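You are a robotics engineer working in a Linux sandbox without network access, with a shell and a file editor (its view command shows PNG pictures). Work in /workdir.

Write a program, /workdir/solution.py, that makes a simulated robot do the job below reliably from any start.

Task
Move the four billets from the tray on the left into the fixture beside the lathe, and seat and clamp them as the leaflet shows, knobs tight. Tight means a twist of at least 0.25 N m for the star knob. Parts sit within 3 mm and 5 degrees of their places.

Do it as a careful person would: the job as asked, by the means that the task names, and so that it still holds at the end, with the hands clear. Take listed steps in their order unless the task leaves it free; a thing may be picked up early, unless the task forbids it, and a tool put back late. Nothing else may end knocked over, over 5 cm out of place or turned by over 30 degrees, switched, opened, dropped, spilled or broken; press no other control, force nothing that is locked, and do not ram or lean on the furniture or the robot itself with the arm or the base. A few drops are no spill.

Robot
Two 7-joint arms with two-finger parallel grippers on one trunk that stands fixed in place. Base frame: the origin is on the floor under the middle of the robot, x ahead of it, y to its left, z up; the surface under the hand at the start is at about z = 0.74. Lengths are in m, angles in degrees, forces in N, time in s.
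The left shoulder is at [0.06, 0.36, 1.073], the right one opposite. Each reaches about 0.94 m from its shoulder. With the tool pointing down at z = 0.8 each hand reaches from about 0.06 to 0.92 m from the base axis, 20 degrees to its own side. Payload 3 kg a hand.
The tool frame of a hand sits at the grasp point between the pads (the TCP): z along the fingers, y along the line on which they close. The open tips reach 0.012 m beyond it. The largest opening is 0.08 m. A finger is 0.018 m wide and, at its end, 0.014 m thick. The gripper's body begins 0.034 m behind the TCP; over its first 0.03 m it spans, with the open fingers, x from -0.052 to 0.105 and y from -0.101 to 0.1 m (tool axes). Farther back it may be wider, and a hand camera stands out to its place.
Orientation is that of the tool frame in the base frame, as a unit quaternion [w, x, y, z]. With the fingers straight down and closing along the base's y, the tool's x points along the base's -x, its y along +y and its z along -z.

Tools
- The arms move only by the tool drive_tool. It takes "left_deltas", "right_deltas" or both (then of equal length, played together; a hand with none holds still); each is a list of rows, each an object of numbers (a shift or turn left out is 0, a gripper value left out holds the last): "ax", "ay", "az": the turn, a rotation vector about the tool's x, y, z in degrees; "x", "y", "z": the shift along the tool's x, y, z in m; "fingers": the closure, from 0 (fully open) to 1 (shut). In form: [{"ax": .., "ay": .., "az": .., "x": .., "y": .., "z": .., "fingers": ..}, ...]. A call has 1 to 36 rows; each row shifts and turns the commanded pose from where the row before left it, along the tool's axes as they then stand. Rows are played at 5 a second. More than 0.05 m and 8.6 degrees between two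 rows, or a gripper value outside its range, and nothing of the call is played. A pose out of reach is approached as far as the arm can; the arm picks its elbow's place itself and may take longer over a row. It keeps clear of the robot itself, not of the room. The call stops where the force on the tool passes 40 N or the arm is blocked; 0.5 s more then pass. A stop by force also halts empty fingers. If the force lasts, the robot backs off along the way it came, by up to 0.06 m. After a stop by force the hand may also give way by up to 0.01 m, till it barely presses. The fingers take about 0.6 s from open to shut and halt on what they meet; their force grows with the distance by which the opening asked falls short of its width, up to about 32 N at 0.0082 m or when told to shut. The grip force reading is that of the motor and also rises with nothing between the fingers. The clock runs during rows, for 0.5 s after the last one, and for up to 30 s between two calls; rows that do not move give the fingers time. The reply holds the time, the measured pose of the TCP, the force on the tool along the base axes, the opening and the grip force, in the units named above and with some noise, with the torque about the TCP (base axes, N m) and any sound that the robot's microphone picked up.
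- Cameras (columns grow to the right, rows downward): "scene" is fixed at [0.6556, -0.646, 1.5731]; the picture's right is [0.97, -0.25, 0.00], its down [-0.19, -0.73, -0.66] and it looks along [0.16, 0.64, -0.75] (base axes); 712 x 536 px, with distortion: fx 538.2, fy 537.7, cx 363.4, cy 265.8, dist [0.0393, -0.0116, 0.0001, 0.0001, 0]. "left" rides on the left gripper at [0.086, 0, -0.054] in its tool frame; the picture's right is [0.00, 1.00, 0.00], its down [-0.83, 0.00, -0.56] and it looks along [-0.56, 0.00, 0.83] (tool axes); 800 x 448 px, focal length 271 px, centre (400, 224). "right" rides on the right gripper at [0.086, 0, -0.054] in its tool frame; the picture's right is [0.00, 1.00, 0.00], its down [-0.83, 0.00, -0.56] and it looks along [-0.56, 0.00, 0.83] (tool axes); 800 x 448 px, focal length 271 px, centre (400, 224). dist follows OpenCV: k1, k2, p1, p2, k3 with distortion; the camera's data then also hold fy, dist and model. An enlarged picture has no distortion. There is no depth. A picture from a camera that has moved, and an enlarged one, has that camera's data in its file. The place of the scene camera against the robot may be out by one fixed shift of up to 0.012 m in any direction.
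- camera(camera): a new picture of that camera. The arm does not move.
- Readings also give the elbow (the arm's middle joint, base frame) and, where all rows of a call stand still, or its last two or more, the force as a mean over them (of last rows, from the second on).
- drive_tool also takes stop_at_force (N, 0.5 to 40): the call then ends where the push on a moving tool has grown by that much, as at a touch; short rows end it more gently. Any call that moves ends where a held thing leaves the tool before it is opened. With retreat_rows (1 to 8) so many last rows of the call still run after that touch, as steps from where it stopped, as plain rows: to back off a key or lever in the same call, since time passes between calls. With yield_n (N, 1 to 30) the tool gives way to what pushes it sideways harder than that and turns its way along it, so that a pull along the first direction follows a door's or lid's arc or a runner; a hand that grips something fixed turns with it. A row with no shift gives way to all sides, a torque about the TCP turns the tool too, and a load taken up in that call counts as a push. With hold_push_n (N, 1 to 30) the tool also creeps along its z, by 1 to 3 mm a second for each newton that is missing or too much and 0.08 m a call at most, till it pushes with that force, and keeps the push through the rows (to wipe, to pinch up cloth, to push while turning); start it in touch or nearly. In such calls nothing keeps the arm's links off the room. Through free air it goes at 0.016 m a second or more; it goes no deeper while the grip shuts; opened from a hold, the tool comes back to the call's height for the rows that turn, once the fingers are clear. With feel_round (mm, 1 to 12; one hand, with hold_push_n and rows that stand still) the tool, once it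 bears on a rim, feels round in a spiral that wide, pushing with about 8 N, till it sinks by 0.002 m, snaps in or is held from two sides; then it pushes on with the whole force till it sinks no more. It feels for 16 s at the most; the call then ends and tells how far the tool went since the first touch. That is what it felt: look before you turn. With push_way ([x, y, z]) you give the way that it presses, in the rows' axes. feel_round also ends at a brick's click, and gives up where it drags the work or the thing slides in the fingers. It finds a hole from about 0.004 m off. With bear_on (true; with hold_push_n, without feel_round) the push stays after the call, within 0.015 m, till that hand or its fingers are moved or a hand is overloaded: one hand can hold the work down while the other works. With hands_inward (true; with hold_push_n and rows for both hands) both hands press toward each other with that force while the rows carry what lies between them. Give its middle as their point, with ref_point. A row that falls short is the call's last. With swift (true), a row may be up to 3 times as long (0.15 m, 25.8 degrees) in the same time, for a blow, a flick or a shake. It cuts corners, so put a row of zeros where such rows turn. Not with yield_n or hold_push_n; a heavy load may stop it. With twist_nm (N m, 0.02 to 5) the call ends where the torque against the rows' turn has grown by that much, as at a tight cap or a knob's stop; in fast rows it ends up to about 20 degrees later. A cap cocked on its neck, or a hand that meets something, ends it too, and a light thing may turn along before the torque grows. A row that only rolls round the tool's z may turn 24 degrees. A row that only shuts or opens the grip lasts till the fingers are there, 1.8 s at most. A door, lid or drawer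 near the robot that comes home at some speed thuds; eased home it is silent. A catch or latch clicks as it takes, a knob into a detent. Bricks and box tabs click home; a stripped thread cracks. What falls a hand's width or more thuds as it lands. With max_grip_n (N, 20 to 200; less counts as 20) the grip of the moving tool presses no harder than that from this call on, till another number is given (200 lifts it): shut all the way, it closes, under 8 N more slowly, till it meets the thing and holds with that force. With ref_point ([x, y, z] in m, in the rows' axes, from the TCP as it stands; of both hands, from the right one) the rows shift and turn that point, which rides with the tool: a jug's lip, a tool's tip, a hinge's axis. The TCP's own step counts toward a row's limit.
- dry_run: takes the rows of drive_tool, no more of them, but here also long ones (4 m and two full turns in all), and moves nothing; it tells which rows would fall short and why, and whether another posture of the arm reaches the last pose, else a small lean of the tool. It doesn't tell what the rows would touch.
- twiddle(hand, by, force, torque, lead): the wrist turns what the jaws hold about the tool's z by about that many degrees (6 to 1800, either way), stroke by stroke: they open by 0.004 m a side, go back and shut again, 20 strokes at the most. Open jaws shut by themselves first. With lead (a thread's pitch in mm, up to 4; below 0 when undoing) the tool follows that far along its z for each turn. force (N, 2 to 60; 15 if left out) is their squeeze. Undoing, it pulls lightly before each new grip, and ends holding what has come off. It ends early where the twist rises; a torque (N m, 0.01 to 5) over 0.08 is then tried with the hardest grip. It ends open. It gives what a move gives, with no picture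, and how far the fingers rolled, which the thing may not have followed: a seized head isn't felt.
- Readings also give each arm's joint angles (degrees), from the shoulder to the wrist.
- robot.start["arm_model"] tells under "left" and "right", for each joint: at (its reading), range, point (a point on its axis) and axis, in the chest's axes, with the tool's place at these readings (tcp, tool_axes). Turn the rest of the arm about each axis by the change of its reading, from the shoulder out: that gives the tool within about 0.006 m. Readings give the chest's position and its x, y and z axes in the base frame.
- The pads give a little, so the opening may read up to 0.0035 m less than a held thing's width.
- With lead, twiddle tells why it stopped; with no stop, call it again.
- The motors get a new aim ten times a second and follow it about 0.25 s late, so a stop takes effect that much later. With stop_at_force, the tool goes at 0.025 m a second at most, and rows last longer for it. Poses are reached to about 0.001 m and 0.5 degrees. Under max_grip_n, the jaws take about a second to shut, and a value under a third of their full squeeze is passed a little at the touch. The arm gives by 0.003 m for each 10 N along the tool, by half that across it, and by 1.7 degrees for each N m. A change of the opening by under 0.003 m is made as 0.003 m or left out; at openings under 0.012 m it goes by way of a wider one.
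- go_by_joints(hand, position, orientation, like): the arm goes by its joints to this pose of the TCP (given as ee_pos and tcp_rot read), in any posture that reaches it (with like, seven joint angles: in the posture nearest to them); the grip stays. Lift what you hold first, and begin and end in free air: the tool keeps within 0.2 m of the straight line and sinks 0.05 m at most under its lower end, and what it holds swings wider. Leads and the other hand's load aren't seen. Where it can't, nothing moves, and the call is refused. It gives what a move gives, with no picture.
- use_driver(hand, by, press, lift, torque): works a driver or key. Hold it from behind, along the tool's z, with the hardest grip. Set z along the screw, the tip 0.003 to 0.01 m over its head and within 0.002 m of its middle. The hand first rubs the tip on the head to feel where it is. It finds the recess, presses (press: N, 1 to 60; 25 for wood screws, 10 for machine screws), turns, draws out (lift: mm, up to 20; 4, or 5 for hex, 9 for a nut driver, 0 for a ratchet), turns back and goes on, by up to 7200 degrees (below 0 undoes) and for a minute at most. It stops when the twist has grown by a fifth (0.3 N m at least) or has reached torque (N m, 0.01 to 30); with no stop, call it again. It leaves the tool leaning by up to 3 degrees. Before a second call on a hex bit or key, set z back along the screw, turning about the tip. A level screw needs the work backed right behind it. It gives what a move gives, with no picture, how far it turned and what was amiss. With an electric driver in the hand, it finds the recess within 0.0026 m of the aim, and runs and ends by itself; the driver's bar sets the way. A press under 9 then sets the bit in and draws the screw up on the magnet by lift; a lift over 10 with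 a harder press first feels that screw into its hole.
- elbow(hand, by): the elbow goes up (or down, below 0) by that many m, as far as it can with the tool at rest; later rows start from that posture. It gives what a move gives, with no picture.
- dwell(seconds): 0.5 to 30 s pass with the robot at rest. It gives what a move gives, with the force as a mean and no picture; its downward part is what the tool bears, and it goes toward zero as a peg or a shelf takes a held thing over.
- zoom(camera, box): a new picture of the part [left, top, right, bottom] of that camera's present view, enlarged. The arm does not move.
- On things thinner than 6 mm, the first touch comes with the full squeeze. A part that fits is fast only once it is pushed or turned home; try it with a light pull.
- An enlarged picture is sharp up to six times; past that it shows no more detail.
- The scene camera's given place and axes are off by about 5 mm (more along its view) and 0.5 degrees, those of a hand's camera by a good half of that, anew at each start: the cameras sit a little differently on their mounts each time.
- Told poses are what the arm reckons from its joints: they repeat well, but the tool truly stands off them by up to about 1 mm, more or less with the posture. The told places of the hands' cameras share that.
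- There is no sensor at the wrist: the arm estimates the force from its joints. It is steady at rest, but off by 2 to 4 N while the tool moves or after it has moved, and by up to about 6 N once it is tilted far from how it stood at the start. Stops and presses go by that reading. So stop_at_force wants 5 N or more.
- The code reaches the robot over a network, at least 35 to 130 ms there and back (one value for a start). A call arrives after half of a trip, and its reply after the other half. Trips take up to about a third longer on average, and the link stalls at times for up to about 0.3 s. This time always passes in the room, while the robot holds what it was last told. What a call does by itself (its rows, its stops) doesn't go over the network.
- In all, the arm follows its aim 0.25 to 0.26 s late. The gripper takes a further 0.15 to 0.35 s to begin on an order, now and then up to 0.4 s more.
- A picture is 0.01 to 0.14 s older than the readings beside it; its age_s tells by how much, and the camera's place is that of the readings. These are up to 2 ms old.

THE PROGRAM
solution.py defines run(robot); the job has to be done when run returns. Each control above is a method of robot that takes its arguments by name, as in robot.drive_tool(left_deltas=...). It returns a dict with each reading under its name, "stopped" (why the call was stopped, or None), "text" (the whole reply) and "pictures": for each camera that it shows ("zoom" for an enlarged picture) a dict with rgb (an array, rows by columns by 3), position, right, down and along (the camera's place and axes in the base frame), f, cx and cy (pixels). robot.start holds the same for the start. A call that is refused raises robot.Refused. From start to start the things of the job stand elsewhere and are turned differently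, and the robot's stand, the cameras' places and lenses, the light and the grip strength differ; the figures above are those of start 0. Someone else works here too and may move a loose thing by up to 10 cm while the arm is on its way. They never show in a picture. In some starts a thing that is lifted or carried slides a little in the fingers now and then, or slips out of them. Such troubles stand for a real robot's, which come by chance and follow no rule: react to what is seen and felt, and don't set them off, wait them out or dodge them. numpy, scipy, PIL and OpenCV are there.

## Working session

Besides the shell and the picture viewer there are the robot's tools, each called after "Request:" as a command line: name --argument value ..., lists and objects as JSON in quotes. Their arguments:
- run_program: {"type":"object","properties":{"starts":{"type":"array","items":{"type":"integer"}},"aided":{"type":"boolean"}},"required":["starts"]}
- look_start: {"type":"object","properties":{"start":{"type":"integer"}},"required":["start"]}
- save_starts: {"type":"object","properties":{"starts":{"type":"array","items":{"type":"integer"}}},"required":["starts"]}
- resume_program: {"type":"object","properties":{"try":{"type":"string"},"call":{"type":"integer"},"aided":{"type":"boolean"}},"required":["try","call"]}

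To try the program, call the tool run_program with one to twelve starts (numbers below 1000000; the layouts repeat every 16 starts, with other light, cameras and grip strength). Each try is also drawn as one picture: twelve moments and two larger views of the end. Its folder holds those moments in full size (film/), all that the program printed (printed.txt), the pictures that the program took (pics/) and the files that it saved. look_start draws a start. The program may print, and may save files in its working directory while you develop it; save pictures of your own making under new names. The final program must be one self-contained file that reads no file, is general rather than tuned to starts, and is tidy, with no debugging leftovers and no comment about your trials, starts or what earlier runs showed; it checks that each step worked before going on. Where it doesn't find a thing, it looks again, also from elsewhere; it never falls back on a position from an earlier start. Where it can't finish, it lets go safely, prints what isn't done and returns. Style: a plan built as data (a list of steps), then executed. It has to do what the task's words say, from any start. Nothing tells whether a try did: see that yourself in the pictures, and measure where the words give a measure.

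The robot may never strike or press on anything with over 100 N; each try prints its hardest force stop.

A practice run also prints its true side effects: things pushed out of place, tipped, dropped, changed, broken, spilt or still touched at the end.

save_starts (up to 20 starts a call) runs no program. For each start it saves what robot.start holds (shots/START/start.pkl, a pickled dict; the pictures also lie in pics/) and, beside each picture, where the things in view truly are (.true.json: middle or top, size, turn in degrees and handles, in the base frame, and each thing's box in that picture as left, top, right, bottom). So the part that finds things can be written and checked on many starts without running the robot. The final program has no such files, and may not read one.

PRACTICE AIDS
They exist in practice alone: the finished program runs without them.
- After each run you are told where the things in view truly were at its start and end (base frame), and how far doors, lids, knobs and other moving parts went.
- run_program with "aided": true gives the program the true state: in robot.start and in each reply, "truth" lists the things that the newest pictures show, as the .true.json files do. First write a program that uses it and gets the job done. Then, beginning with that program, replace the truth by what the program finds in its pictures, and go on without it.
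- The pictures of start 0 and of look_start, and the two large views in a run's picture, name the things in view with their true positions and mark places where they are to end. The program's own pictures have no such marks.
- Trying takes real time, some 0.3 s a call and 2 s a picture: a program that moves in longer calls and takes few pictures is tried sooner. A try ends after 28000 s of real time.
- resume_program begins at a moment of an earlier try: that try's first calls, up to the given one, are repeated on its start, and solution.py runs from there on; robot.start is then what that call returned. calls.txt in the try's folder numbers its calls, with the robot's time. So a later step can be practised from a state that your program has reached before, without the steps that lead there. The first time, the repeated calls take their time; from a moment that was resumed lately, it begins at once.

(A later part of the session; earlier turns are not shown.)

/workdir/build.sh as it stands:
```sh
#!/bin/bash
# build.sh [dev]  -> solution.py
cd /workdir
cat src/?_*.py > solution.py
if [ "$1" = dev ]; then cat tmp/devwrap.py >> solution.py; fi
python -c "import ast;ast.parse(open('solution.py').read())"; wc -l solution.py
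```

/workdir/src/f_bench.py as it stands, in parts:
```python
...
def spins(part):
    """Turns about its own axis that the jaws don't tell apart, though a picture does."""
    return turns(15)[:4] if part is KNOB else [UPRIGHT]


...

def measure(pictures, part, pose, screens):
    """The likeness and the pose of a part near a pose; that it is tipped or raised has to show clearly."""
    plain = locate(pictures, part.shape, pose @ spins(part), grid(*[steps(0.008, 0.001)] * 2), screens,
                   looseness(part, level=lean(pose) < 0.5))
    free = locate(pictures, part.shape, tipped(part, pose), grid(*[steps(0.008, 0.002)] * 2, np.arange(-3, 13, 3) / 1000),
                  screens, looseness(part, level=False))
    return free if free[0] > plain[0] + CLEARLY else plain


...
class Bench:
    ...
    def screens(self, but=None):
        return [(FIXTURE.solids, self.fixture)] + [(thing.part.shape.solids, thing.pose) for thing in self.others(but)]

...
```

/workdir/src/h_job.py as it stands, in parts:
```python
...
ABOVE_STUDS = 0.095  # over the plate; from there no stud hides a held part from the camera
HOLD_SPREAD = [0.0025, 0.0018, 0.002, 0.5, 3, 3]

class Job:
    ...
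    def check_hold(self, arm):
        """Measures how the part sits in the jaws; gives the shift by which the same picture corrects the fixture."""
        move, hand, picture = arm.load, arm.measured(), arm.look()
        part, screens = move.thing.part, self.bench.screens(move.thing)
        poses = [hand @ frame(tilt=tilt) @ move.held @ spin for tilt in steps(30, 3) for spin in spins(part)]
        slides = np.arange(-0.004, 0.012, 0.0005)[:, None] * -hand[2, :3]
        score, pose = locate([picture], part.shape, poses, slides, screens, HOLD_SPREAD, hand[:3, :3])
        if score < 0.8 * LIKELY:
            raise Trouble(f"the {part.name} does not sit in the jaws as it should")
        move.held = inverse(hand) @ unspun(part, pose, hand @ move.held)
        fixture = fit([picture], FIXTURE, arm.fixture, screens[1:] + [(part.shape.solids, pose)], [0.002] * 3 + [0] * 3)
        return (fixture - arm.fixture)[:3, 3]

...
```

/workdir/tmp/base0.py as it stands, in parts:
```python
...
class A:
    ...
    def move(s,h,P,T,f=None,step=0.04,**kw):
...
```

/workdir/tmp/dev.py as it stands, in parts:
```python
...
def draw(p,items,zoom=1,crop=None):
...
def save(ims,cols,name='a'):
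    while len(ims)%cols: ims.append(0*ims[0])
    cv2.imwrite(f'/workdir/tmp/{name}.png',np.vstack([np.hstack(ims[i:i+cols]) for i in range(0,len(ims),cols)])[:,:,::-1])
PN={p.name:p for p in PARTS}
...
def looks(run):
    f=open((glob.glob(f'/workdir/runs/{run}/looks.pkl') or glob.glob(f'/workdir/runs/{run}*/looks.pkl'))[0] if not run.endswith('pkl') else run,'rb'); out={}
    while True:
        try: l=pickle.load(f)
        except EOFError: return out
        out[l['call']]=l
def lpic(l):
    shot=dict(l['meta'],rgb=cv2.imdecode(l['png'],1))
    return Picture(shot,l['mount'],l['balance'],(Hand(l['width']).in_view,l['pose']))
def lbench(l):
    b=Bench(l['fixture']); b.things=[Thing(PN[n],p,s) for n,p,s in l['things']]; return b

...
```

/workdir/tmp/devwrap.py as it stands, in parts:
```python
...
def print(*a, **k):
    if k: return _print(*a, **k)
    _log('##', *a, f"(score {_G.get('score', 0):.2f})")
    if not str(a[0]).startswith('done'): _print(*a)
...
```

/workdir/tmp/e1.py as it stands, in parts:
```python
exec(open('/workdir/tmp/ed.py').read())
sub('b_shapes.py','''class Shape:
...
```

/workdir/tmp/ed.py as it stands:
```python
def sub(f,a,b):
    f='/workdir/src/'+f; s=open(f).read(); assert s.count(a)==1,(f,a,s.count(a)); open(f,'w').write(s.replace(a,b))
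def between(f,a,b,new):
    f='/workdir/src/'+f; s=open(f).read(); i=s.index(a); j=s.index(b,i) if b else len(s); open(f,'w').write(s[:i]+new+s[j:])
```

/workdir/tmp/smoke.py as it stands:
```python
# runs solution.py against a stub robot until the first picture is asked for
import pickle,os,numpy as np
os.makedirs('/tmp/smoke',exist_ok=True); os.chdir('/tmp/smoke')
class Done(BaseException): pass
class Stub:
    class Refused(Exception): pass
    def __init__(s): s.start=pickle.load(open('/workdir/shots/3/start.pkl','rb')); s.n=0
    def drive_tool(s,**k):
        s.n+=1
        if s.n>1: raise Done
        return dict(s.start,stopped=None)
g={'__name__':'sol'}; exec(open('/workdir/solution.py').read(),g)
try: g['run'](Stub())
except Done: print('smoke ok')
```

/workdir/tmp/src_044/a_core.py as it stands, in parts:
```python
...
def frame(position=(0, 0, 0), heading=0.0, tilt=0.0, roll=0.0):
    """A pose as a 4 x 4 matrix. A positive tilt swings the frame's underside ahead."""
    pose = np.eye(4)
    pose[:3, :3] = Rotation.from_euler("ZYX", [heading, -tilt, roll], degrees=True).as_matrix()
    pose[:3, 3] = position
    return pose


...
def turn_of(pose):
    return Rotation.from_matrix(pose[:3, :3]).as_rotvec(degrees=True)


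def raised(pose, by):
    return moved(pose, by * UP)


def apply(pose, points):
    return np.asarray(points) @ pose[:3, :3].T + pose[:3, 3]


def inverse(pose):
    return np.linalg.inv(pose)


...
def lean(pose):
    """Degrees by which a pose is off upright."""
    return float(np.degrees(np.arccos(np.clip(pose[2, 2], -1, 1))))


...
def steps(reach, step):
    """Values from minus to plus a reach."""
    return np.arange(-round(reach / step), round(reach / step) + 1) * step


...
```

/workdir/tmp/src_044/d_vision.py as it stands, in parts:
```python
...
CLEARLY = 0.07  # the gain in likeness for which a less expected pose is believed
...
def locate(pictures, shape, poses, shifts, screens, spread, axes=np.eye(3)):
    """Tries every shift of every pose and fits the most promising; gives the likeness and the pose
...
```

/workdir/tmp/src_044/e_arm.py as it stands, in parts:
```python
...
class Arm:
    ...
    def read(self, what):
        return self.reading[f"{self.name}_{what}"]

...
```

```bash
cd /workdir; cat > tmp/e3.py <<'EOF'
exec(open('/workdir/tmp/ed.py').read())
between('h_job.py','        poses = [hand @ frame(tilt=tilt) @ move.held','        if score < 0.8','''        slides = np.arange(-0.004, 0.012, 0.0005)[:, None] * -hand[2, :3]
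        poses = np.array([[hand @ frame(tilt=tilt) @ move.held @ spin for spin in spins(part)] for tilt in steps(30, 3)])
        plain = locate([picture], part.shape, hand @ move.held @ spins(part), slides, screens, HOLD_SPREAD, hand[:3, :3])
        turned = locate([picture], part.shape, np.vstack(poses), slides, screens, HOLD_SPREAD, hand[:3, :3])
        score, pose = likelier(plain, turned)
''')
sub('h_job.py','''        poses = np.array([[hand @ frame(tilt=tilt) @ move.held @ spin for spin in spins(part)] for tilt in steps(30, 3)])
        plain = locate([picture], part.shape, hand @ move.held @ spins(part), slides, screens, HOLD_SPREAD, hand[:3, :3])
        turned = locate([picture], part.shape, np.vstack(poses), slides, screens, HOLD_SPREAD, hand[:3, :3])
        score, pose = likelier(plain, turned)
''','''        as_taken, turned = ([hand @ frame(tilt=tilt) @ move.held @ spin for tilt in tilts for spin in spins(part)]
                            for tilts in ([0], steps(30, 2)))
        score, pose = likelier(*[locate([picture], part.shape, poses, slides, screens, HOLD_SPREAD, hand[:3, :3])
                                 for poses in (as_taken, turned)])
''')
sub('h_job.py','HOLD_SPREAD = [0.0025, 0.0018, 0.002, 0.5, 3, 3]','HOLD_SPREAD = [0.0025, 0.0018, 0.002, 0.5, 1.5, 3]')
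sub('f_bench.py','''    return free if free[0] > plain[0] + CLEARLY else plain
''','''    return likelier(plain, free)
''')
sub('f_bench.py','''def measure(pictures, part, pose, screens):
    """The likeness and the pose of a part near a pose; that it is tipped or raised has to show clearly."""
''','''def likelier(expected, unexpected):
    """Of two pairs of a likeness and a pose, the expected one unless the other is clearly better."""
    return unexpected if unexpected[0] > expected[0] + CLEARLY else expected


def measure(pictures, part, pose, screens):
    """The likeness and the pose of a part near a pose, where it may also be tipped or raised."""
''')
EOF
python tmp/e3.py; cat > tmp/t29.py <<'EOF'
# replay check_hold on logged looks
exec(open('/workdir/tmp/dev.py').read())
import types
for run in sorted(sum([glob.glob(f'/workdir/runs/{r}*') for r in sys.argv[1:]],[])):
    L=looks(run.split('/')[-1]); E=[]
    for c,l in L.items():
        if not l['load']: continue
        b=lbench(l); part=PN[l['load'][0]]; p=lpic(l)
        th=min((t for t in b.things if t.part is part and not t.seated),key=lambda t:0,default=None)
        b.things=[t for t in b.things if t.seated]+[th]
        mv=types.SimpleNamespace(thing=th,held=l['load'][1])
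        arm=types.SimpleNamespace(load=mv,measured=lambda:l['pose'],look=lambda:p,fixture=l['fixture'])
        job=types.SimpleNamespace(bench=b)
        try: Job.check_hold(job,arm)
        except Trouble as e: print(run[-10:],c,e); continue
        pose=l['pose']@mv.held; turn=turn_of(mv.held@inverse(l['load'][1])); cen=apply(pose,part.shape.middle)
        ts=[t for t in l['truth'] if t['name']==part.name]
        if not ts: continue
        t=min(ts,key=lambda t:np.linalg.norm(t['centre']-cen)); e=(cen-t['centre'])*1000
        if np.linalg.norm(e)>20: continue
        E.append(e)
        if abs(turn[1])>1.6 or np.hypot(*e[:2])>2.2: print(run[-10:],c,part.name,'turn',turn,'err',e,'lean',round(lean(pose),1),'true',t['tilt'])
    print(run[-10:],len(E),np.mean(E,0),np.std(E,0),flush=True)
EOF
(timeout 570 python tmp/t29.py 042_start1 042_start3 > tmp/o1.txt 2>&1 &); timeout 570 python tmp/t29.py 045 > tmp/o2.txt 2>&1; cat tmp/o1.txt tmp/o2.txt
```

```text
042_start1 11 [-1.16 -0.56  0.47] [0.43 0.5  0.54]
42_start11 414 long aluminium billet turn [-0.25  1.5  -0.42] err [-5.75 -3.75 -2.11] lean 1.9 true 168
42_start11 446 long aluminium billet turn [-0.24  1.5  -0.28] err [-1.97 -1.52 -0.08] lean 1.6 true 175
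42_start11 478 long aluminium billet turn [-0.13  1.5  -0.19] err [-3.73 -1.97 -0.33] lean 1.3 true 172
42_start11 692 the strap clamp does not sit in the jaws as it should
42_start11 766 the strap clamp does not sit in the jaws as it should
42_start11 789 the strap clamp does not sit in the jaws as it should
42_start11 13 [-0.95 -0.9   0.24] [1.83 1.   0.84]
42_start13 9 [0.44 0.58 0.46] [0.39 0.33 0.24]
042_start3 378 strap clamp turn [-0.01  5.48 -0.41] err [ 0.02 -0.46 -2.17] lean 5.2 true 0
042_start3 12 [ 0.51 -0.08  0.63] [0.36 0.55 1.05]
045_start0 444 the strap clamp does not sit in the jaws as it should
045_start0 560 strap clamp turn [-0.   -1.49  0.13] err [-2.73  1.42  0.1 ] lean 90.1 true 90
045_start0 614 the strap clamp does not sit in the jaws as it should
045_start0 22 [-0.45 -0.18  0.51] [0.61 0.52 0.86]
045_start1 14 [-1.02 -0.39 -0.02] [0.55 0.52 0.8 ]
45_start11 13 [-0.21 -0.57  0.51] [0.82 0.38 0.73]
045_start3 26 [0.5  0.08 0.15] [0.48 0.7  0.97]
045_start5 13 [ 0.95 -0.36  0.54] [0.5  0.33 0.55]
045_start8 14 [-0.04 -0.72  0.53] [0.6  0.35 0.58]
```

```bash
cd /workdir; f() { grep -v "^chest\|^right joints\|^left joints\|SOUND\|^heard" $1 | awk -v a=$2 -v b=$3 -F'[][ ]' '/^\[/{c=$2} c>=a && c<=b' | sed 's/  */ /g' | cut -c1-200; }; f runs/042_start3/trace.txt 360 410; cat > tmp/t30.py <<'EOF'
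exec(open('/workdir/tmp/dev.py').read())
ims=[]
for a in sys.argv[1:]:
    run,c=a.split(':'); l=looks(run)[int(c)]; p=lpic(l); b=lbench(l); part=PN[l['load'][0]]; hand=l['pose']; held=l['load'][1]
    b.things=[t for t in b.things if t.seated]; screens=b.screens()
    slides = np.arange(-0.004, 0.012, 0.0005)[:, None] * -hand[2, :3]
    for tilts in ([0],steps(30,2)):
        s,pose=locate([p], part.shape, [hand @ frame(tilt=tilt) @ held @ spin for tilt in tilts for spin in spins(part)], slides, screens, HOLD_SPREAD, hand[:3, :3])
        print(s,turn_of(inverse(hand)@pose@inverse(held)),(inverse(hand)@pose-held)[:3,3]*1000)
        ims.append(draw(p,[(part.shape,pose,screens)]))
save(ims,2)
EOF
python tmp/t30.py 042_start3:378
```

```text
[363 754s 1218r] ease True probes 0 left [ 0.7 -0.3 0.2] cmd [0. 0. 0.]
[365 758s 1220r] MOVE left strap clamp final 0.19 w24 lean 90>0 pick [658.1 108.5 804.7] [-135. -60. -0.] sl 178 put [ 780.6 -100.8 824.2] [-0.2 30. 0. ] sl 22
[370 774s 1231r] on True strap clamp 0.95 [654.9 103.3 803.8] [ 33.6 -89.9 166.4] lean 90 err [-0.1 -2.3 -0.2] ttilt 90
[374 780s 1235r] feel 10 left [ 0.1 -0.5 0.3] F [-2.6 -1.5 1.6]
[375 781s 1236r] took True 0.024 31.0
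[378 791s 1257r] hold 0.82 loc [-0.1 0.4 0.2] shift [ 0.5 0.8 -0.4] turn [-0.1 1.4 0.1] err [ 0.3 -0. 2. ] ttilt 0
[393 804s 1278r] ease True probes 0 left [-0. -0. 0.6] cmd [0. 0. 0.]
[396 807s 1284r] on True strap clamp 0.84 [ 780.6 -100.9 828.4] [-0.1 0. 0. ] lean 0 err [0.6 0.1 2.6] ttilt 0
[396 807s 1284r] is_at True [-0.1 -0.1 0.1] [0.1 0. 0. ]
[396 807s 1284r] ## done: seat the right strap clamp (score 0.84)
[396 807s 1284r] MOVE right star knob final 0.71 w38 lean 0>0 pick [ 704.3 -248.6 762.3] [70. 8. 0.] sl 156 put [780.5 0.3 867.8] [59.9 8. 0. ] sl 25
[400 822s 1296r] on True star knob 0.88 [ 705.5 -248.2 767.9] [98.5 0. -0. ] lean 0 err [ 0.5 -0.2 1.4] ttilt 0
[404 828s 1301r] feel 10 left [ 0.1 0.5 -0.3] F [-0.7 0.5 0.9]
[405 830s 1304r] took True 0.0375 31.8
[406 836s 1314r] afresh [ 0.1 0.4 -1.2] [0. 0.2 0.2]
[406 836s 1314r] DROP star knob [711. -34.5 902.3] [59.9 -0. 0. ]
[406 836s 1314r] ## seat the left star knob: the right arm dropped it on purpose (score 0.88)
0.6176420450210571 [-0.02  0.45  0.03] [0.33 0.54 0.8 ]
0.8205715417861938 [-0.01  5.48 -0.41] [-1.33  0.34 -4.15]
```

View /workdir/tmp/a.png

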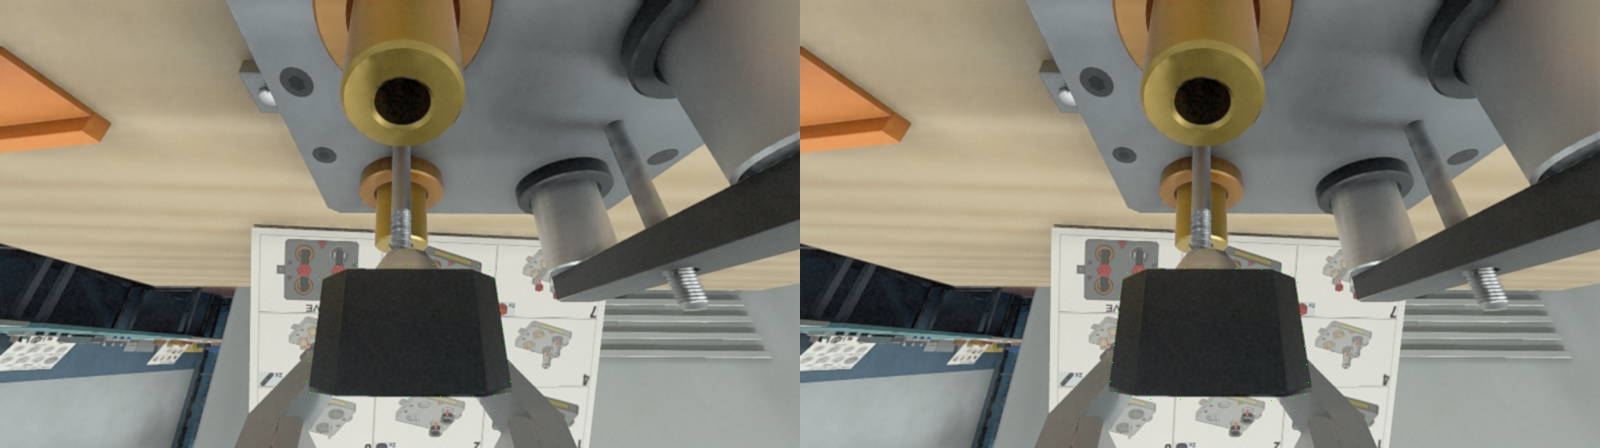

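```bash
cd /workdir; cat > tmp/e3.py <<'EOF'
exec(open('/workdir/tmp/ed.py').read())
between('h_job.py','        as_taken, turned = (','        if score < 0.8','''        poses = hand @ move.held @ spins(part)
        score, pose = locate([picture], part.shape, poses, slides, screens, HOLD_SPREAD, hand[:3, :3])
''')
sub('f_bench.py','''    return likelier(plain, free)
''','''    return free if free[0] > plain[0] + CLEARLY else plain
''')
sub('f_bench.py','''def likelier(expected, unexpected):
    """Of two pairs of a likeness and a pose, the expected one unless the other is clearly better."""
    return unexpected if unexpected[0] > expected[0] + CLEARLY else expected


def measure(pictures, part, pose, screens):
    """The likeness and the pose of a part near a pose, where it may also be tipped or raised."""
''','''def measure(pictures, part, pose, screens):
    """The likeness and the pose of a part near a pose; that it is tipped or raised has to show clearly."""
''')
EOF
python tmp/e3.py; sed -i 's/for run in sorted(sum(\[glob.glob(f.\/workdir\/runs\/{r}\*.) for r/&/' tmp/t29.py; sed -i 's/        except Trouble as e: print(run\[-10:\],c,e); continue/        except Trouble as e: print(run[-10:],c,e); continue/' tmp/t29.py
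(timeout 570 python tmp/t29.py 042 > tmp/o1.txt 2>&1 &); timeout 570 python tmp/t29.py 041 033 > tmp/o2.txt 2>&1; cat tmp/o1.txt; grep -v nan tmp/o2.txt
```

```text
042_start0 353 the strap clamp does not sit in the jaws as it should
042_start0 12 [-0.38 -0.31  0.83] [0.33 0.43 0.89]
042_start1 11 [-1.16 -0.56  0.47] [0.43 0.5  0.54]
42_start11 414 long aluminium billet turn [-0.25  1.5  -0.42] err [-5.75 -3.75 -2.11] lean 1.9 true 168
42_start11 446 long aluminium billet turn [-0.24  1.5  -0.28] err [-1.97 -1.52 -0.08] lean 1.6 true 175
42_start11 478 long aluminium billet turn [-0.13  1.5  -0.19] err [-3.73 -1.97 -0.33] lean 1.3 true 172
42_start11 692 the strap clamp does not sit in the jaws as it should
42_start11 766 the strap clamp does not sit in the jaws as it should
42_start11 789 the strap clamp does not sit in the jaws as it should
42_start11 13 [-0.95 -0.9   0.24] [1.83 1.   0.84]
42_start13 9 [0.44 0.58 0.46] [0.39 0.33 0.24]
042_start2 23 [0.16 1.04 0.64] [0.9  0.39 0.89]
042_start3 12 [ 0.49 -0.07  1.06] [0.4  0.54 0.83]
042_start4 5 [-0.76 -0.17 -0.43] [0.68 0.71 0.31]
042_start5 11 [ 0.98 -0.3   0.52] [0.41 0.39 0.49]
042_start8 11 [ 0.16 -0.68  0.64] [0.36 0.32 0.68]
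042_start9 10 [ 0.76 -0.6   0.25] [0.41 0.24 0.57]
numpy/_core/fromnumeric.py:3860: RuntimeWarning: Mean of empty slice.
  return _methods._mean(a, axis=axis, dtype=dtype,
numpy/_core/_methods.py:144: RuntimeWarning: invalid value encountered in scalar divide
  ret = ret.dtype.type(ret / rcount)
numpy/_core/_methods.py:222: RuntimeWarning: Degrees of freedom <= 0 for slice
  ret = _var(a, axis=axis, dtype=dtype, out=out, ddof=ddof,
numpy/_core/_methods.py:180: RuntimeWarning: invalid value encountered in divide
  arrmean = um.true_divide(arrmean, div, out=arrmean,
numpy/_core/_methods.py:214: RuntimeWarning: invalid value encountered in scalar divide
  ret = ret.dtype.type(ret / rcount)
```

```bash
cd /workdir; ./build.sh dev; python tmp/smoke.py
```

```text
1624 solution.py
smoke ok
```

Request:
run_program --starts '[118,119,120,121,122,123,124,125,126,127,128,129]'

```text
start 118: the program ran to its end; ended at 1145 s after 625 calls; force stops 0; side effects: none; picture: runs/046_start118/film.png
truly, at the start (base frame, m): black seat bush middle [0.607, 0.145, 0.754], turned -111.0 degrees; long aluminium billet middle [0.691, 0.364, 0.781], turned -77.0 degrees; black seat bush middle [0.814, 0.154, 0.754], turned -82.0 degrees; long aluminium billet middle [0.794, 0.299, 0.781], turned -77.0 degrees; strap clamp middle [0.848, -0.247, 0.759], turned -82.0 degrees; bronze seat bush middle [0.731, 0.117, 0.754], turned -102.0 degrees; short brass billet middle [0.71, 0.28, 0.775], turned -77.0 degrees; bronze seat bush middle [0.899, 0.169, 0.754], turned -68.0 degrees; short brass billet middle [0.775, 0.383, 0.775], turned -77.0 degrees; strap clamp middle [0.857, -0.317, 0.759], turned -82.0 degrees; star knob middle [0.719, -0.253, 0.753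], turned -72.0 degrees; star knob middle [0.634, -0.247, 0.753], turned -115.0 degrees; blue billet tray middle [0.742, 0.332, 0.75], turned -77.0 degrees
truly, at the end (base frame, m): black seat bush middle [0.828, 0.0, 0.766], turned -35.0 degrees; long aluminium billet middle [0.829, 0.0, 0.789], turned -77.0 degrees; black seat bush middle [0.732, 0.0, 0.766], turned -112.0 degrees; long aluminium billet middle [0.732, 0.0, 0.789], turned -47.0 degrees; strap clamp middle [0.78, -0.101, 0.817], turned -90.0 degrees; bronze seat bush middle [0.828, -0.1, 0.766], turned -147.0 degrees; short brass billet middle [0.828, -0.1, 0.782], turned 178.0 degrees; bronze seat bush middle [0.732, -0.1, 0.766], turned -53.0 degrees; short brass billet middle [0.732, -0.1, 0.782], turned -122.0 degrees; strap clamp middle [0.78, 0.0, 0.83], turned -90.0 degrees; star knob middle [0.78, 0.0, 0.854], turned -104.0 degrees; star knob middle [0.78, -0.1, 0.841], turned -166.0 degrees; blue billet tray middle [0.743, 0.332, 0.75], turned -77.0 degrees
calls 625 pics 55 sim 1145s real 1709s cpu 53s mem 276

start 119: the program ran to its end; ended at 1175 s after 628 calls; force stops 0; side effects: none; picture: runs/046_start119/film.png
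truly, at the start (base frame, m): black seat bush middle [0.612, 0.128, 0.754], turned -126.0 degrees; long aluminium billet middle [0.762, 0.347, 0.781], turned -96.0 degrees; black seat bush middle [0.782, 0.119, 0.754], turned -106.0 degrees; long aluminium billet middle [0.839, 0.253, 0.781], turned -96.0 degrees; strap clamp middle [0.898, -0.308, 0.759], turned -124.0 degrees; bronze seat bush middle [0.617, 0.015, 0.754], turned -97.0 degrees; short brass billet middle [0.754, 0.262, 0.775], turned -96.0 degrees; bronze seat bush middle [0.877, 0.142, 0.754], turned -84.0 degrees; short brass billet middle [0.847, 0.339, 0.775], turned -96.0 degrees; strap clamp middle [0.859, -0.366, 0.759], turned -124.0 degrees; star knob middle [0.751, -0.285, 0.753], turned -53.0 degrees; star knob middle [0.588, -0.323, 0.753], turned -95.0 degrees; blue billet tray middle [0.8, 0.3, 0.75], turned -96.0 degrees
truly, at the end (base frame, m): black seat bush middle [0.828, 0.0, 0.766], turned -51.0 degrees; long aluminium billet middle [0.733, 0.0, 0.789], turned -66.0 degrees; black seat bush middle [0.732, 0.0, 0.766], turned -76.0 degrees; long aluminium billet middle [0.829, 0.0, 0.789], turned -95.0 degrees; strap clamp middle [0.78, -0.1, 0.817], turned -90.0 degrees; bronze seat bush middle [0.828, -0.1, 0.766], turned 159.0 degrees; short brass billet middle [0.731, -0.1, 0.782], turned -80.0 degrees; bronze seat bush middle [0.732, -0.1, 0.766], turned -74.0 degrees; short brass billet middle [0.828, -0.101, 0.782], turned 115.0 degrees; strap clamp middle [0.78, 0.0, 0.83], turned -90.0 degrees; star knob middle [0.78, -0.1, 0.841], turned -104.0 degrees; star knob middle [0.78, 0.0, 0.854], turned -113.0 degrees
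seat the far left long aluminium billet: the left arm stopped in row 6 (left hand): the held thing left the tool; the commanded pose is now the measured one
calls 628 pics 60 sim 1175s real 1502s cpu 64s mem 277

start 120: the program ran to its end; ended at 1236 s after 662 calls; force stops 0; side effects: none; picture: runs/046_start120/film.png
truly, at the start (base frame, m): black seat bush middle [0.713, 0.168, 0.754], turned -92.0 degrees; long aluminium billet middle [0.649, 0.388, 0.781], turned -66.0 degrees; black seat bush middle [0.789, 0.125, 0.754], turned -101.0 degrees; long aluminium billet middle [0.762, 0.343, 0.781], turned -66.0 degrees; strap clamp middle [0.873, -0.259, 0.759], turned -119.0 degrees; bronze seat bush middle [0.629, 0.067, 0.754], turned -113.0 degrees; short brass billet middle [0.683, 0.309, 0.775], turned -66.0 degrees; bronze seat bush middle [0.892, 0.195, 0.754], turned -55.0 degrees; short brass billet middle [0.727, 0.422, 0.775], turned -66.0 degrees; strap clamp middle [0.84, -0.32, 0.759], turned -119.0 degrees; star knob middle [0.62, -0.179, 0.753], turned -64.0 degrees; star knob middle [0.68, -0.375, 0.753], turned -113.0 degrees; blue billet tray middle [0.705, 0.365, 0.75], turned -66.0 degrees
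truly, at the end (base frame, m): black seat bush middle [0.732, 0.0, 0.766], turned -62.0 degrees; long aluminium billet middle [0.829, 0.0, 0.789], turned -67.0 degrees; black seat bush middle [0.828, 0.0, 0.766], turned -26.0 degrees; long aluminium billet middle [0.733, 0.0, 0.789], turned -36.0 degrees; strap clamp middle [0.78, -0.1, 0.817], turned -90.0 degrees; bronze seat bush middle [0.828, -0.1, 0.766], turned 143.0 degrees; short brass billet middle [0.732, -0.1, 0.782], turned -51.0 degrees; bronze seat bush middle [0.732, -0.1, 0.766], turned -40.0 degrees; short brass billet middle [0.828, -0.1, 0.782], turned 173.0 degrees; strap clamp middle [0.78, 0.0, 0.83], turned -90.0 degrees; star knob middle [0.78, 0.0, 0.854], turned -110.0 degrees; star knob middle [0.78, -0.1, 0.841], turned -104.0 degrees; blue billet tray middle [0.705, 0.365, 0.75], turned -66.0 degrees
calls 662 pics 60 sim 1236s real 1791s cpu 59s mem 287

start 121: the program ran to its end; ended at 1175 s after 616 calls; force stops 0; side effects: none; picture: runs/046_start121/film.png
truly, at the start (base frame, m): black seat bush middle [0.627, 0.124, 0.754], turned -103.0 degrees; long aluminium billet middle [0.72, 0.38, 0.781], turned -98.0 degrees; black seat bush middle [0.803, 0.158, 0.754], turned -91.0 degrees; long aluminium billet middle [0.793, 0.283, 0.781], turned -98.0 degrees; strap clamp middle [0.812, -0.282, 0.759], turned -89.0 degrees; bronze seat bush middle [0.716, 0.145, 0.754], turned -58.0 degrees; short brass billet middle [0.708, 0.295, 0.775], turned -98.0 degrees; bronze seat bush middle [0.885, 0.141, 0.754], turned -113.0 degrees; short brass billet middle [0.805, 0.368, 0.775], turned -98.0 degrees; strap clamp middle [0.814, -0.352, 0.759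], turned -89.0 degrees; star knob middle [0.625, -0.135, 0.753], turned -108.0 degrees; star knob middle [0.653, -0.243, 0.753], turned -62.0 degrees; strap rest middle [0.813, -0.317, 0.748], turned -89.0 degrees; blue billet tray middle [0.757, 0.331, 0.75], turned -98.0 degrees
truly, at the end (base frame, m): black seat bush middle [0.828, 0.0, 0.766], turned -109.0 degrees; long aluminium billet middle [0.828, 0.0, 0.789], turned -99.0 degrees; black seat bush middle [0.732, 0.0, 0.766], turned -121.0 degrees; long aluminium billet middle [0.733, -0.001, 0.789], turned -69.0 degrees; strap clamp middle [0.78, -0.1, 0.817], turned -90.0 degrees; bronze seat bush middle [0.828, -0.1, 0.766], turned -103.0 degrees; short brass billet middle [0.828, -0.1, 0.782], turned 157.0 degrees; bronze seat bush middle [0.732, -0.1, 0.766], turned -98.0 degrees; short brass billet middle [0.732, -0.1, 0.782], turned -143.0 degrees; strap clamp middle [0.78, 0.0, 0.83], turned -90.0 degrees; star knob middle [0.78, -0.1, 0.841], turned -161.0 degrees; star knob middle [0.78, 0.0, 0.854], turned -108.0 degrees; blue billet tray middle [0.757, 0.331, 0.75], turned -98.0 degrees
seat the far left black seat bush: the left arm stopped in row 6 (left hand): the held thing left the tool; the commanded pose is now the measured one
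calls 616 pics 59 sim 1175s real 1609s cpu 93s mem 277

start 122: the program ran to its end; ended at 1124 s after 601 calls; force stops 0; side effects: none; picture: runs/046_start122/film.png
truly, at the start (base frame, m): black seat bush middle [0.606, 0.14, 0.754], turned -87.0 degrees; long aluminium billet middle [0.719, 0.41, 0.781], turned -94.0 degrees; black seat bush middle [0.768, 0.126, 0.754], turned -87.0 degrees; long aluminium billet middle [0.798, 0.318, 0.781], turned -94.0 degrees; strap clamp middle [0.851, -0.252, 0.759], turned -124.0 degrees; bronze seat bush middle [0.596, 0.015, 0.754], turned -91.0 degrees; short brass billet middle [0.712, 0.325, 0.775], turned -94.0 degrees; bronze seat bush middle [0.891, 0.116, 0.754], turned -71.0 degrees; short brass billet middle [0.805, 0.404, 0.775], turned -94.0 degrees; strap clamp middle [0.812, -0.31, 0.759], turned -124.0 degrees; star knob middle [0.684, -0.277, 0.753], turned -57.0 degrees; star knob middle [0.697, -0.398, 0.753], turned -102.0 degrees; blue billet tray middle [0.759, 0.364, 0.75], turned -94.0 degrees; strap rest middle [0.832, -0.281, 0.748], turned -124.0 degrees
truly, at the end (base frame, m): black seat bush middle [0.828, 0.0, 0.766], turned -177.0 degrees; long aluminium billet middle [0.828, 0.0, 0.789], turned -94.0 degrees; black seat bush middle [0.732, 0.0, 0.766], turned -56.0 degrees; long aluminium billet middle [0.732, 0.0, 0.789], turned -64.0 degrees; strap clamp middle [0.78, -0.1, 0.817], turned -90.0 degrees; bronze seat bush middle [0.828, -0.1, 0.766], turned -136.0 degrees; short brass billet middle [0.828, -0.101, 0.782], turned 160.0 degrees; bronze seat bush middle [0.732, -0.1, 0.766], turned -56.0 degrees; short brass billet middle [0.732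, -0.1, 0.782], turned -140.0 degrees; strap clamp middle [0.78, 0.0, 0.83], turned -90.0 degrees; star knob middle [0.78, -0.1, 0.841], turned -105.0 degrees; star knob middle [0.78, 0.0, 0.854], turned -108.0 degrees; blue billet tray middle [0.759, 0.364, 0.75], turned -94.0 degrees
calls 601 pics 56 sim 1124s real 1465s cpu 54s mem 276

start 123: the program ran to its end; ended at 1188 s after 608 calls; force stops 0; side effects: none; picture: runs/046_start123/film.png
truly, at the start (base frame, m): black seat bush middle [0.701, 0.158, 0.754], turned -74.0 degrees; long aluminium billet middle [0.652, 0.383, 0.781], turned -77.0 degrees; black seat bush middle [0.826, 0.129, 0.754], turned -79.0 degrees; long aluminium billet middle [0.756, 0.319, 0.781], turned -77.0 degrees; strap clamp middle [0.813, -0.331, 0.759], turned -91.0 degrees; bronze seat bush middle [0.601, 0.029, 0.754], turned -87.0 degrees; short brass billet middle [0.672, 0.299, 0.775], turned -77.0 degrees; bronze seat bush middle [0.903, 0.094, 0.754], turned -94.0 degrees; short brass billet middle [0.736, 0.403, 0.775], turned -77.0 degrees; strap clamp middle [0.812, -0.401, 0.759], turned -91.0 degrees; star knob middle [0.608, -0.27, 0.753], turned -78.0 degrees; star knob middle [0.692, -0.405, 0.753], turned -83.0 degrees; blue billet tray middle [0.704, 0.351, 0.75], turned -77.0 degrees; strap rest middle [0.813, -0.366, 0.748], turned -91.0 degrees
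truly, at the end (base frame, m): black seat bush middle [0.732, 0.0, 0.766], turned -45.0 degrees; long aluminium billet middle [0.828, 0.0, 0.789], turned -77.0 degrees; black seat bush middle [0.828, 0.0, 0.766], turned -19.0 degrees; long aluminium billet middle [0.732, 0.0, 0.789], turned -47.0 degrees; strap clamp middle [0.78, -0.1, 0.817], turned -90.0 degrees; bronze seat bush middle [0.828, -0.101, 0.766], turned 168.0 degrees; short brass billet middle [0.732, -0.1, 0.782], turned -62.0 degrees; bronze seat bush middle [0.732, -0.1, 0.766], turned -94.0 degrees; short brass billet middle [0.828, -0.101, 0.782], turned 118.0 degrees; strap clamp middle [0.781, 0.0, 0.83], turned -90.0 degrees; star knob middle [0.78, 0.0, 0.854], turned -122.0 degrees; star knob middle [0.78, -0.1, 0.841], turned -108.0 degrees; blue billet tray middle [0.704, 0.351, 0.75], turned -77.0 degrees
seat the right star knob: the star knob is not where it should be
calls 608 pics 59 sim 1188s real 1777s cpu 83s mem 277

start 124: the program ran to its end; ended at 1389 s after 684 calls; force stops 0; side effects: none; picture: runs/046_start124/film.png
truly, at the start (base frame, m): black seat bush middle [0.601, 0.166, 0.754], turned -101.0 degrees; long aluminium billet middle [0.71, 0.339, 0.781], turned -88.0 degrees; black seat bush middle [0.804, 0.127, 0.754], turned -86.0 degrees; long aluminium billet middle [0.799, 0.257, 0.781], turned -88.0 degrees; strap clamp middle [0.838, -0.218, 0.759], turned -76.0 degrees; bronze seat bush middle [0.731, 0.112, 0.754], turned -82.0 degrees; short brass billet middle [0.714, 0.254, 0.775], turned -88.0 degrees; bronze seat bush middle [0.885, 0.102, 0.754], turned -117.0 degrees; short brass billet middle [0.796, 0.343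, 0.775], turned -88.0 degrees; strap clamp middle [0.855, -0.286, 0.759], turned -76.0 degrees; star knob middle [0.627, -0.174, 0.753], turned -116.0 degrees; star knob middle [0.765, -0.35, 0.753], turned -89.0 degrees; blue billet tray middle [0.755, 0.298, 0.75], turned -88.0 degrees; strap rest middle [0.846, -0.252, 0.748], turned -76.0 degrees
truly, at the end (base frame, m): black seat bush middle [0.828, 0.0, 0.766], turned -32.0 degrees; long aluminium billet middle [0.829, 0.0, 0.789], turned -78.0 degrees; black seat bush middle [0.732, 0.0, 0.766], turned -119.0 degrees; long aluminium billet middle [0.732, 0.0, 0.789], turned 115.0 degrees; strap clamp middle [0.781, -0.1, 0.817], turned -90.0 degrees; bronze seat bush middle [0.828, -0.1, 0.766], turned -94.0 degrees; short brass billet middle [0.828, -0.1, 0.782], turned 167.0 degrees; bronze seat bush middle [0.732, -0.1, 0.766], turned 169.0 degrees; short brass billet middle [0.732, -0.1, 0.782], turned -133.0 degrees; strap clamp middle [0.78, 0.0, 0.83], turned -90.0 degrees; star knob middle [0.78, -0.1, 0.841], turned -170.0 degrees; star knob middle [0.78, 0.0, 0.854], turned -106.0 degrees; blue billet tray middle [0.755, 0.298, 0.75], turned -88.0 degrees
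seat the near left long aluminium billet: the left arm stopped in row 12 (left hand): the held thing left the tool; the commanded pose is now the measured one
seat the right strap clamp: the right arm stopped in row 5 (right hand): the held thing left the tool; the commanded pose is now the measured one
calls 684 pics 71 sim 1389s real 1803s cpu 186s mem 276

start 125: the program ran to its end; ended at 1129 s after 606 calls; force stops 0; side effects: none; picture: runs/046_start125/film.png
truly, at the start (base frame, m): black seat bush middle [0.629, 0.168, 0.754], turned -119.0 degrees; long aluminium billet middle [0.671, 0.366, 0.781], turned -77.0 degrees; black seat bush middle [0.803, 0.166, 0.754], turned -103.0 degrees; long aluminium billet middle [0.775, 0.302, 0.781], turned -77.0 degrees; strap clamp middle [0.894, -0.295, 0.759], turned -122.0 degrees; bronze seat bush middle [0.716, 0.135, 0.754], turned -70.0 degrees; short brass billet middle [0.691, 0.282, 0.775], turned -77.0 degrees; bronze seat bush middle [0.912, 0.181, 0.754], turned -115.0 degrees; short brass billet middle [0.755, 0.385, 0.775], turned -77.0 degrees; strap clamp middle [0.857, -0.354, 0.759], turned -122.0 degrees; star knob middle [0.599, -0.216, 0.753], turned -66.0 degrees; star knob middle [0.715, -0.411, 0.753], turned -52.0 degrees; strap rest middle [0.876, -0.324, 0.748], turned -122.0 degrees; blue billet tray middle [0.723, 0.334, 0.75], turned -77.0 degrees
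truly, at the end (base frame, m): black seat bush middle [0.828, 0.0, 0.766], turned -59.0 degrees; long aluminium billet middle [0.829, 0.0, 0.789], turned -76.0 degrees; black seat bush middle [0.732, 0.0, 0.766], turned -72.0 degrees; long aluminium billet middle [0.731, 0.0, 0.789], turned -47.0 degrees; strap clamp middle [0.78, -0.1, 0.817], turned -90.0 degrees; bronze seat bush middle [0.827, -0.1, 0.766], turned -100.0 degrees; short brass billet middle [0.732, -0.101, 0.782], turned -62.0 degrees; bronze seat bush middle [0.732, -0.1, 0.766], turned -130.0 degrees; short brass billet middle [0.828, -0.1, 0.782], turned 118.0 degrees; strap clamp middle [0.78, 0.0, 0.83], turned -90.0 degrees; star knob middle [0.78, 0.0, 0.854], turned -108.0 degrees; star knob middle [0.78, -0.1, 0.841], turned -50.0 degrees; blue billet tray middle [0.723, 0.334, 0.75], turned -77.0 degrees
calls 606 pics 56 sim 1129s real 1446s cpu 51s mem 275

start 126: the program ran to its end; ended at 1183 s after 611 calls; force stops 0; side effects: none; picture: runs/046_start126/film.png
truly, at the start (base frame, m): black seat bush middle [0.6, 0.09, 0.754], turned -80.0 degrees; long aluminium billet middle [0.764, 0.367, 0.781], turned -87.0 degrees; black seat bush middle [0.809, 0.115, 0.754], turned -107.0 degrees; long aluminium billet middle [0.854, 0.286, 0.781], turned -87.0 degrees; strap clamp middle [0.843, -0.288, 0.759], turned -127.0 degrees; bronze seat bush middle [0.724, 0.156, 0.754], turned -108.0 degrees; short brass billet middle [0.768, 0.281, 0.775], turned -87.0 degrees; bronze seat bush middle [0.903, 0.153, 0.754], turned -82.0 degrees; short brass billet middle [0.85, 0.371, 0.775], turned -87.0 degrees; strap clamp middle [0.8, -0.344, 0.759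], turned -127.0 degrees; star knob middle [0.624, -0.212, 0.753], turned -108.0 degrees; star knob middle [0.698, -0.351, 0.753], turned -62.0 degrees; blue billet tray middle [0.809, 0.326, 0.75], turned -87.0 degrees; strap rest middle [0.822, -0.316, 0.748], turned -127.0 degrees
truly, at the end (base frame, m): black seat bush middle [0.828, 0.0, 0.766], turned -12.0 degrees; long aluminium billet middle [0.828, 0.0, 0.789], turned -88.0 degrees; black seat bush middle [0.732, -0.001, 0.766], turned -102.0 degrees; long aluminium billet middle [0.733, -0.001, 0.789], turned -117.0 degrees; strap clamp middle [0.779, -0.1, 0.817], turned -90.0 degrees; bronze seat bush middle [0.828, -0.1, 0.766], turned -138.0 degrees; short brass billet middle [0.732, -0.1, 0.782], turned -72.0 degrees; bronze seat bush middle [0.732, -0.1, 0.766], turned -97.0 degrees; short brass billet middle [0.828, -0.1, 0.782], turned 107.0 degrees; strap clamp middle [0.78, 0.0, 0.83], turned -90.0 degrees; star knob middle [0.78, 0.0, 0.854], turned -171.0 degrees; star knob middle [0.78, -0.1, 0.841], turned -105.0 degrees
seat the near left black seat bush: the black seat bush is not where it should be
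calls 611 pics 59 sim 1183s real 1654s cpu 104s mem 277

start 127: the program ran to its end; ended at 1221 s after 625 calls; force stops 0; side effects: none; picture: runs/046_start127/film.png
truly, at the start (base frame, m): black seat bush middle [0.608, 0.066, 0.754], turned -75.0 degrees; long aluminium billet middle [0.737, 0.361, 0.781], turned -56.0 degrees; black seat bush middle [0.803, 0.14, 0.754], turned -85.0 degrees; long aluminium billet middle [0.856, 0.338, 0.781], turned -56.0 degrees; strap clamp middle [0.778, -0.227, 0.759], turned -92.0 degrees; bronze seat bush middle [0.71, 0.119, 0.754], turned -111.0 degrees; short brass billet middle [0.785, 0.29, 0.775], turned -56.0 degrees; bronze seat bush middle [0.915, 0.166, 0.754], turned -63.0 degrees; short brass billet middle [0.808, 0.409, 0.775], turned -56.0 degrees; strap clamp middle [0.776, -0.297, 0.759], turned -92.0 degrees; star knob middle [0.606, -0.266, 0.753], turned -120.0 degrees; star knob middle [0.716, -0.408, 0.753], turned -61.0 degrees; strap rest middle [0.777, -0.262, 0.748], turned -92.0 degrees; blue billet tray middle [0.797, 0.349, 0.75], turned -56.0 degrees
truly, at the end (base frame, m): black seat bush middle [0.828, 0.0, 0.766], turned -150.0 degrees; long aluminium billet middle [0.829, 0.0, 0.789], turned -56.0 degrees; black seat bush middle [0.732, -0.001, 0.766], turned -81.0 degrees; long aluminium billet middle [0.733, -0.001, 0.789], turned -86.0 degrees; strap clamp middle [0.78, -0.1, 0.817], turned -90.0 degrees; bronze seat bush middle [0.828, -0.1, 0.766], turned -153.0 degrees; short brass billet middle [0.732, -0.101, 0.782], turned -41.0 degrees; bronze seat bush middle [0.732, -0.1, 0.766], turned -63.0 degrees; short brass billet middle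 [0.828, -0.1, 0.782], turned 139.0 degrees; strap clamp middle [0.78, 0.0, 0.83], turned -90.0 degrees; star knob middle [0.78, 0.0, 0.854], turned -171.0 degrees; star knob middle [0.78, -0.1, 0.841], turned -50.0 degrees; blue billet tray middle [0.797, 0.349, 0.75], turned -56.0 degrees
seat the near left black seat bush: the black seat bush is not where it should be
calls 625 pics 60 sim 1221s real 1799s cpu 110s mem 278

start 128: the program ran to its end; ended at 2170 s after 946 calls; force stops 0; side effects: none; picture: runs/046_start128/film.png
truly, at the start (base frame, m): black seat bush middle [0.667, 0.09, 0.754], turned -76.0 degrees; long aluminium billet middle [0.754, 0.39, 0.781], turned -77.0 degrees; black seat bush middle [0.815, 0.157, 0.754], turned -118.0 degrees; long aluminium billet middle [0.858, 0.326, 0.781], turned -77.0 degrees; strap clamp middle [0.82, -0.298, 0.759], turned -77.0 degrees; bronze seat bush middle [0.721, 0.197, 0.754], turned -86.0 degrees; short brass billet middle [0.774, 0.306, 0.775], turned -77.0 degrees; bronze seat bush middle [0.917, 0.168, 0.754], turned -96.0 degrees; short brass billet middle [0.838, 0.41, 0.775], turned -77.0 degrees; strap clamp middle [0.836, -0.367, 0.759], turned -77.0 degrees; star knob middle [0.63, -0.232, 0.753], turned -57.0 degrees; star knob middle [0.765, -0.219, 0.753], turned -89.0 degrees; blue billet tray middle [0.806, 0.358, 0.75], turned -77.0 degrees; strap rest middle [0.828, -0.333, 0.748], turned -77.0 degrees
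truly, at the end (base frame, m): black seat bush middle [0.828, 0.0, 0.766], turned -1.0 degrees; long aluminium billet middle [0.828, 0.0, 0.789], turned -77.0 degrees; black seat bush middle [0.732, 0.0, 0.766], turned -88.0 degrees; long aluminium billet middle [0.733, 0.0, 0.789], turned -106.0 degrees; strap clamp middle [0.78, -0.001, 0.83], turned -90.0 degrees; bronze seat bush middle [0.827, -0.1, 0.766], turned -146.0 degrees; short brass billet middle [0.732, -0.1, 0.782], turned -55.0 degrees; bronze seat bush middle [0.732, -0.1, 0.766], turned -101.0 degrees; short brass billet middle [0.827, -0.1, 0.782], turned 164.0 degrees; strap clamp middle [0.78, -0.1, 0.817], turned -90.0 degrees; star knob middle [0.78, -0.1, 0.841], turned -102.0 degrees; star knob middle [0.78, 0.0, 0.854], turned -108.0 degrees; blue billet tray middle [0.806, 0.358, 0.75], turned -77.0 degrees
seat the near right bronze seat bush: the left arm stopped in row 5 (left hand): the held thing left the tool; the commanded pose is now the measured one
seat the near right bronze seat bush: no bronze seat bush is to be seen
seat the near right bronze seat bush: the bronze seat bush is not where it should be
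seat the near right bronze seat bush: no bronze seat bush is to be seen
seat the far right short brass billet: the right arm stopped in row 8 (right hand): the held thing left the tool; the commanded pose is now the measured one
seat the near right short brass billet: the left arm stopped in row 5 (left hand): the held thing left the tool; the commanded pose is now the measured one
seat the right star knob: the star knob is not where it should be
calls 946 pics 180 sim 2170s real 2600s cpu 481s mem 276

start 129: the program ran to its end; ended at 1158 s after 639 calls; force stops 0; side effects: none; picture: runs/046_start129/film.png
truly, at the start (base frame, m): black seat bush middle [0.636, 0.155, 0.754], turned -96.0 degrees; long aluminium billet middle [0.709, 0.404, 0.781], turned -119.0 degrees; black seat bush middle [0.839, 0.167, 0.754], turned -92.0 degrees; long aluminium billet middle [0.743, 0.287, 0.781], turned -119.0 degrees; strap clamp middle [0.811, -0.262, 0.759], turned -69.0 degrees; bronze seat bush middle [0.71, 0.139, 0.754], turned -89.0 degrees; short brass billet middle [0.667, 0.329, 0.775], turned -119.0 degrees; bronze seat bush middle [0.891, 0.096, 0.754], turned -96.0 degrees; short brass billet middle [0.784, 0.363, 0.775], turned -119.0 degrees; strap clamp middle [0.836, -0.327, 0.759], turned -69.0 degrees; star knob middle [0.676, -0.253, 0.753], turned -80.0 degrees; star knob middle [0.696, -0.41, 0.753], turned -54.0 degrees; strap rest middle [0.823, -0.295, 0.748], turned -69.0 degrees; blue billet tray middle [0.726, 0.346, 0.75], turned -119.0 degrees
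truly, at the end (base frame, m): black seat bush middle [0.732, -0.001, 0.766], turned -126.0 degrees; long aluminium billet middle [0.828, 0.0, 0.789], turned -119.0 degrees; black seat bush middle [0.828, 0.0, 0.766], turned -93.0 degrees; long aluminium billet middle [0.733, -0.001, 0.789], turned -89.0 degrees; strap clamp middle [0.779, -0.1, 0.817], turned -90.0 degrees; bronze seat bush middle [0.828, -0.1, 0.766], turned -134.0 degrees; short brass billet middle [0.828, -0.1, 0.782], turned 136.0 degrees; bronze seat bush middle [0.732, -0.1, 0.766], turned -66.0 degrees; short brass billet middle [0.732, -0.1, 0.782], turned -164.0 degrees; strap clamp middle [0.78, -0.001, 0.83], turned -90.0 degrees; star knob middle [0.78, 0.0, 0.854], turned -111.0 degrees; star knob middle [0.78, -0.1, 0.841], turned -47.0 degrees; blue billet tray middle [0.726, 0.346, 0.75], turned -119.0 degrees
calls 639 pics 55 sim 1158s real 1437s cpu 46s mem 276
```

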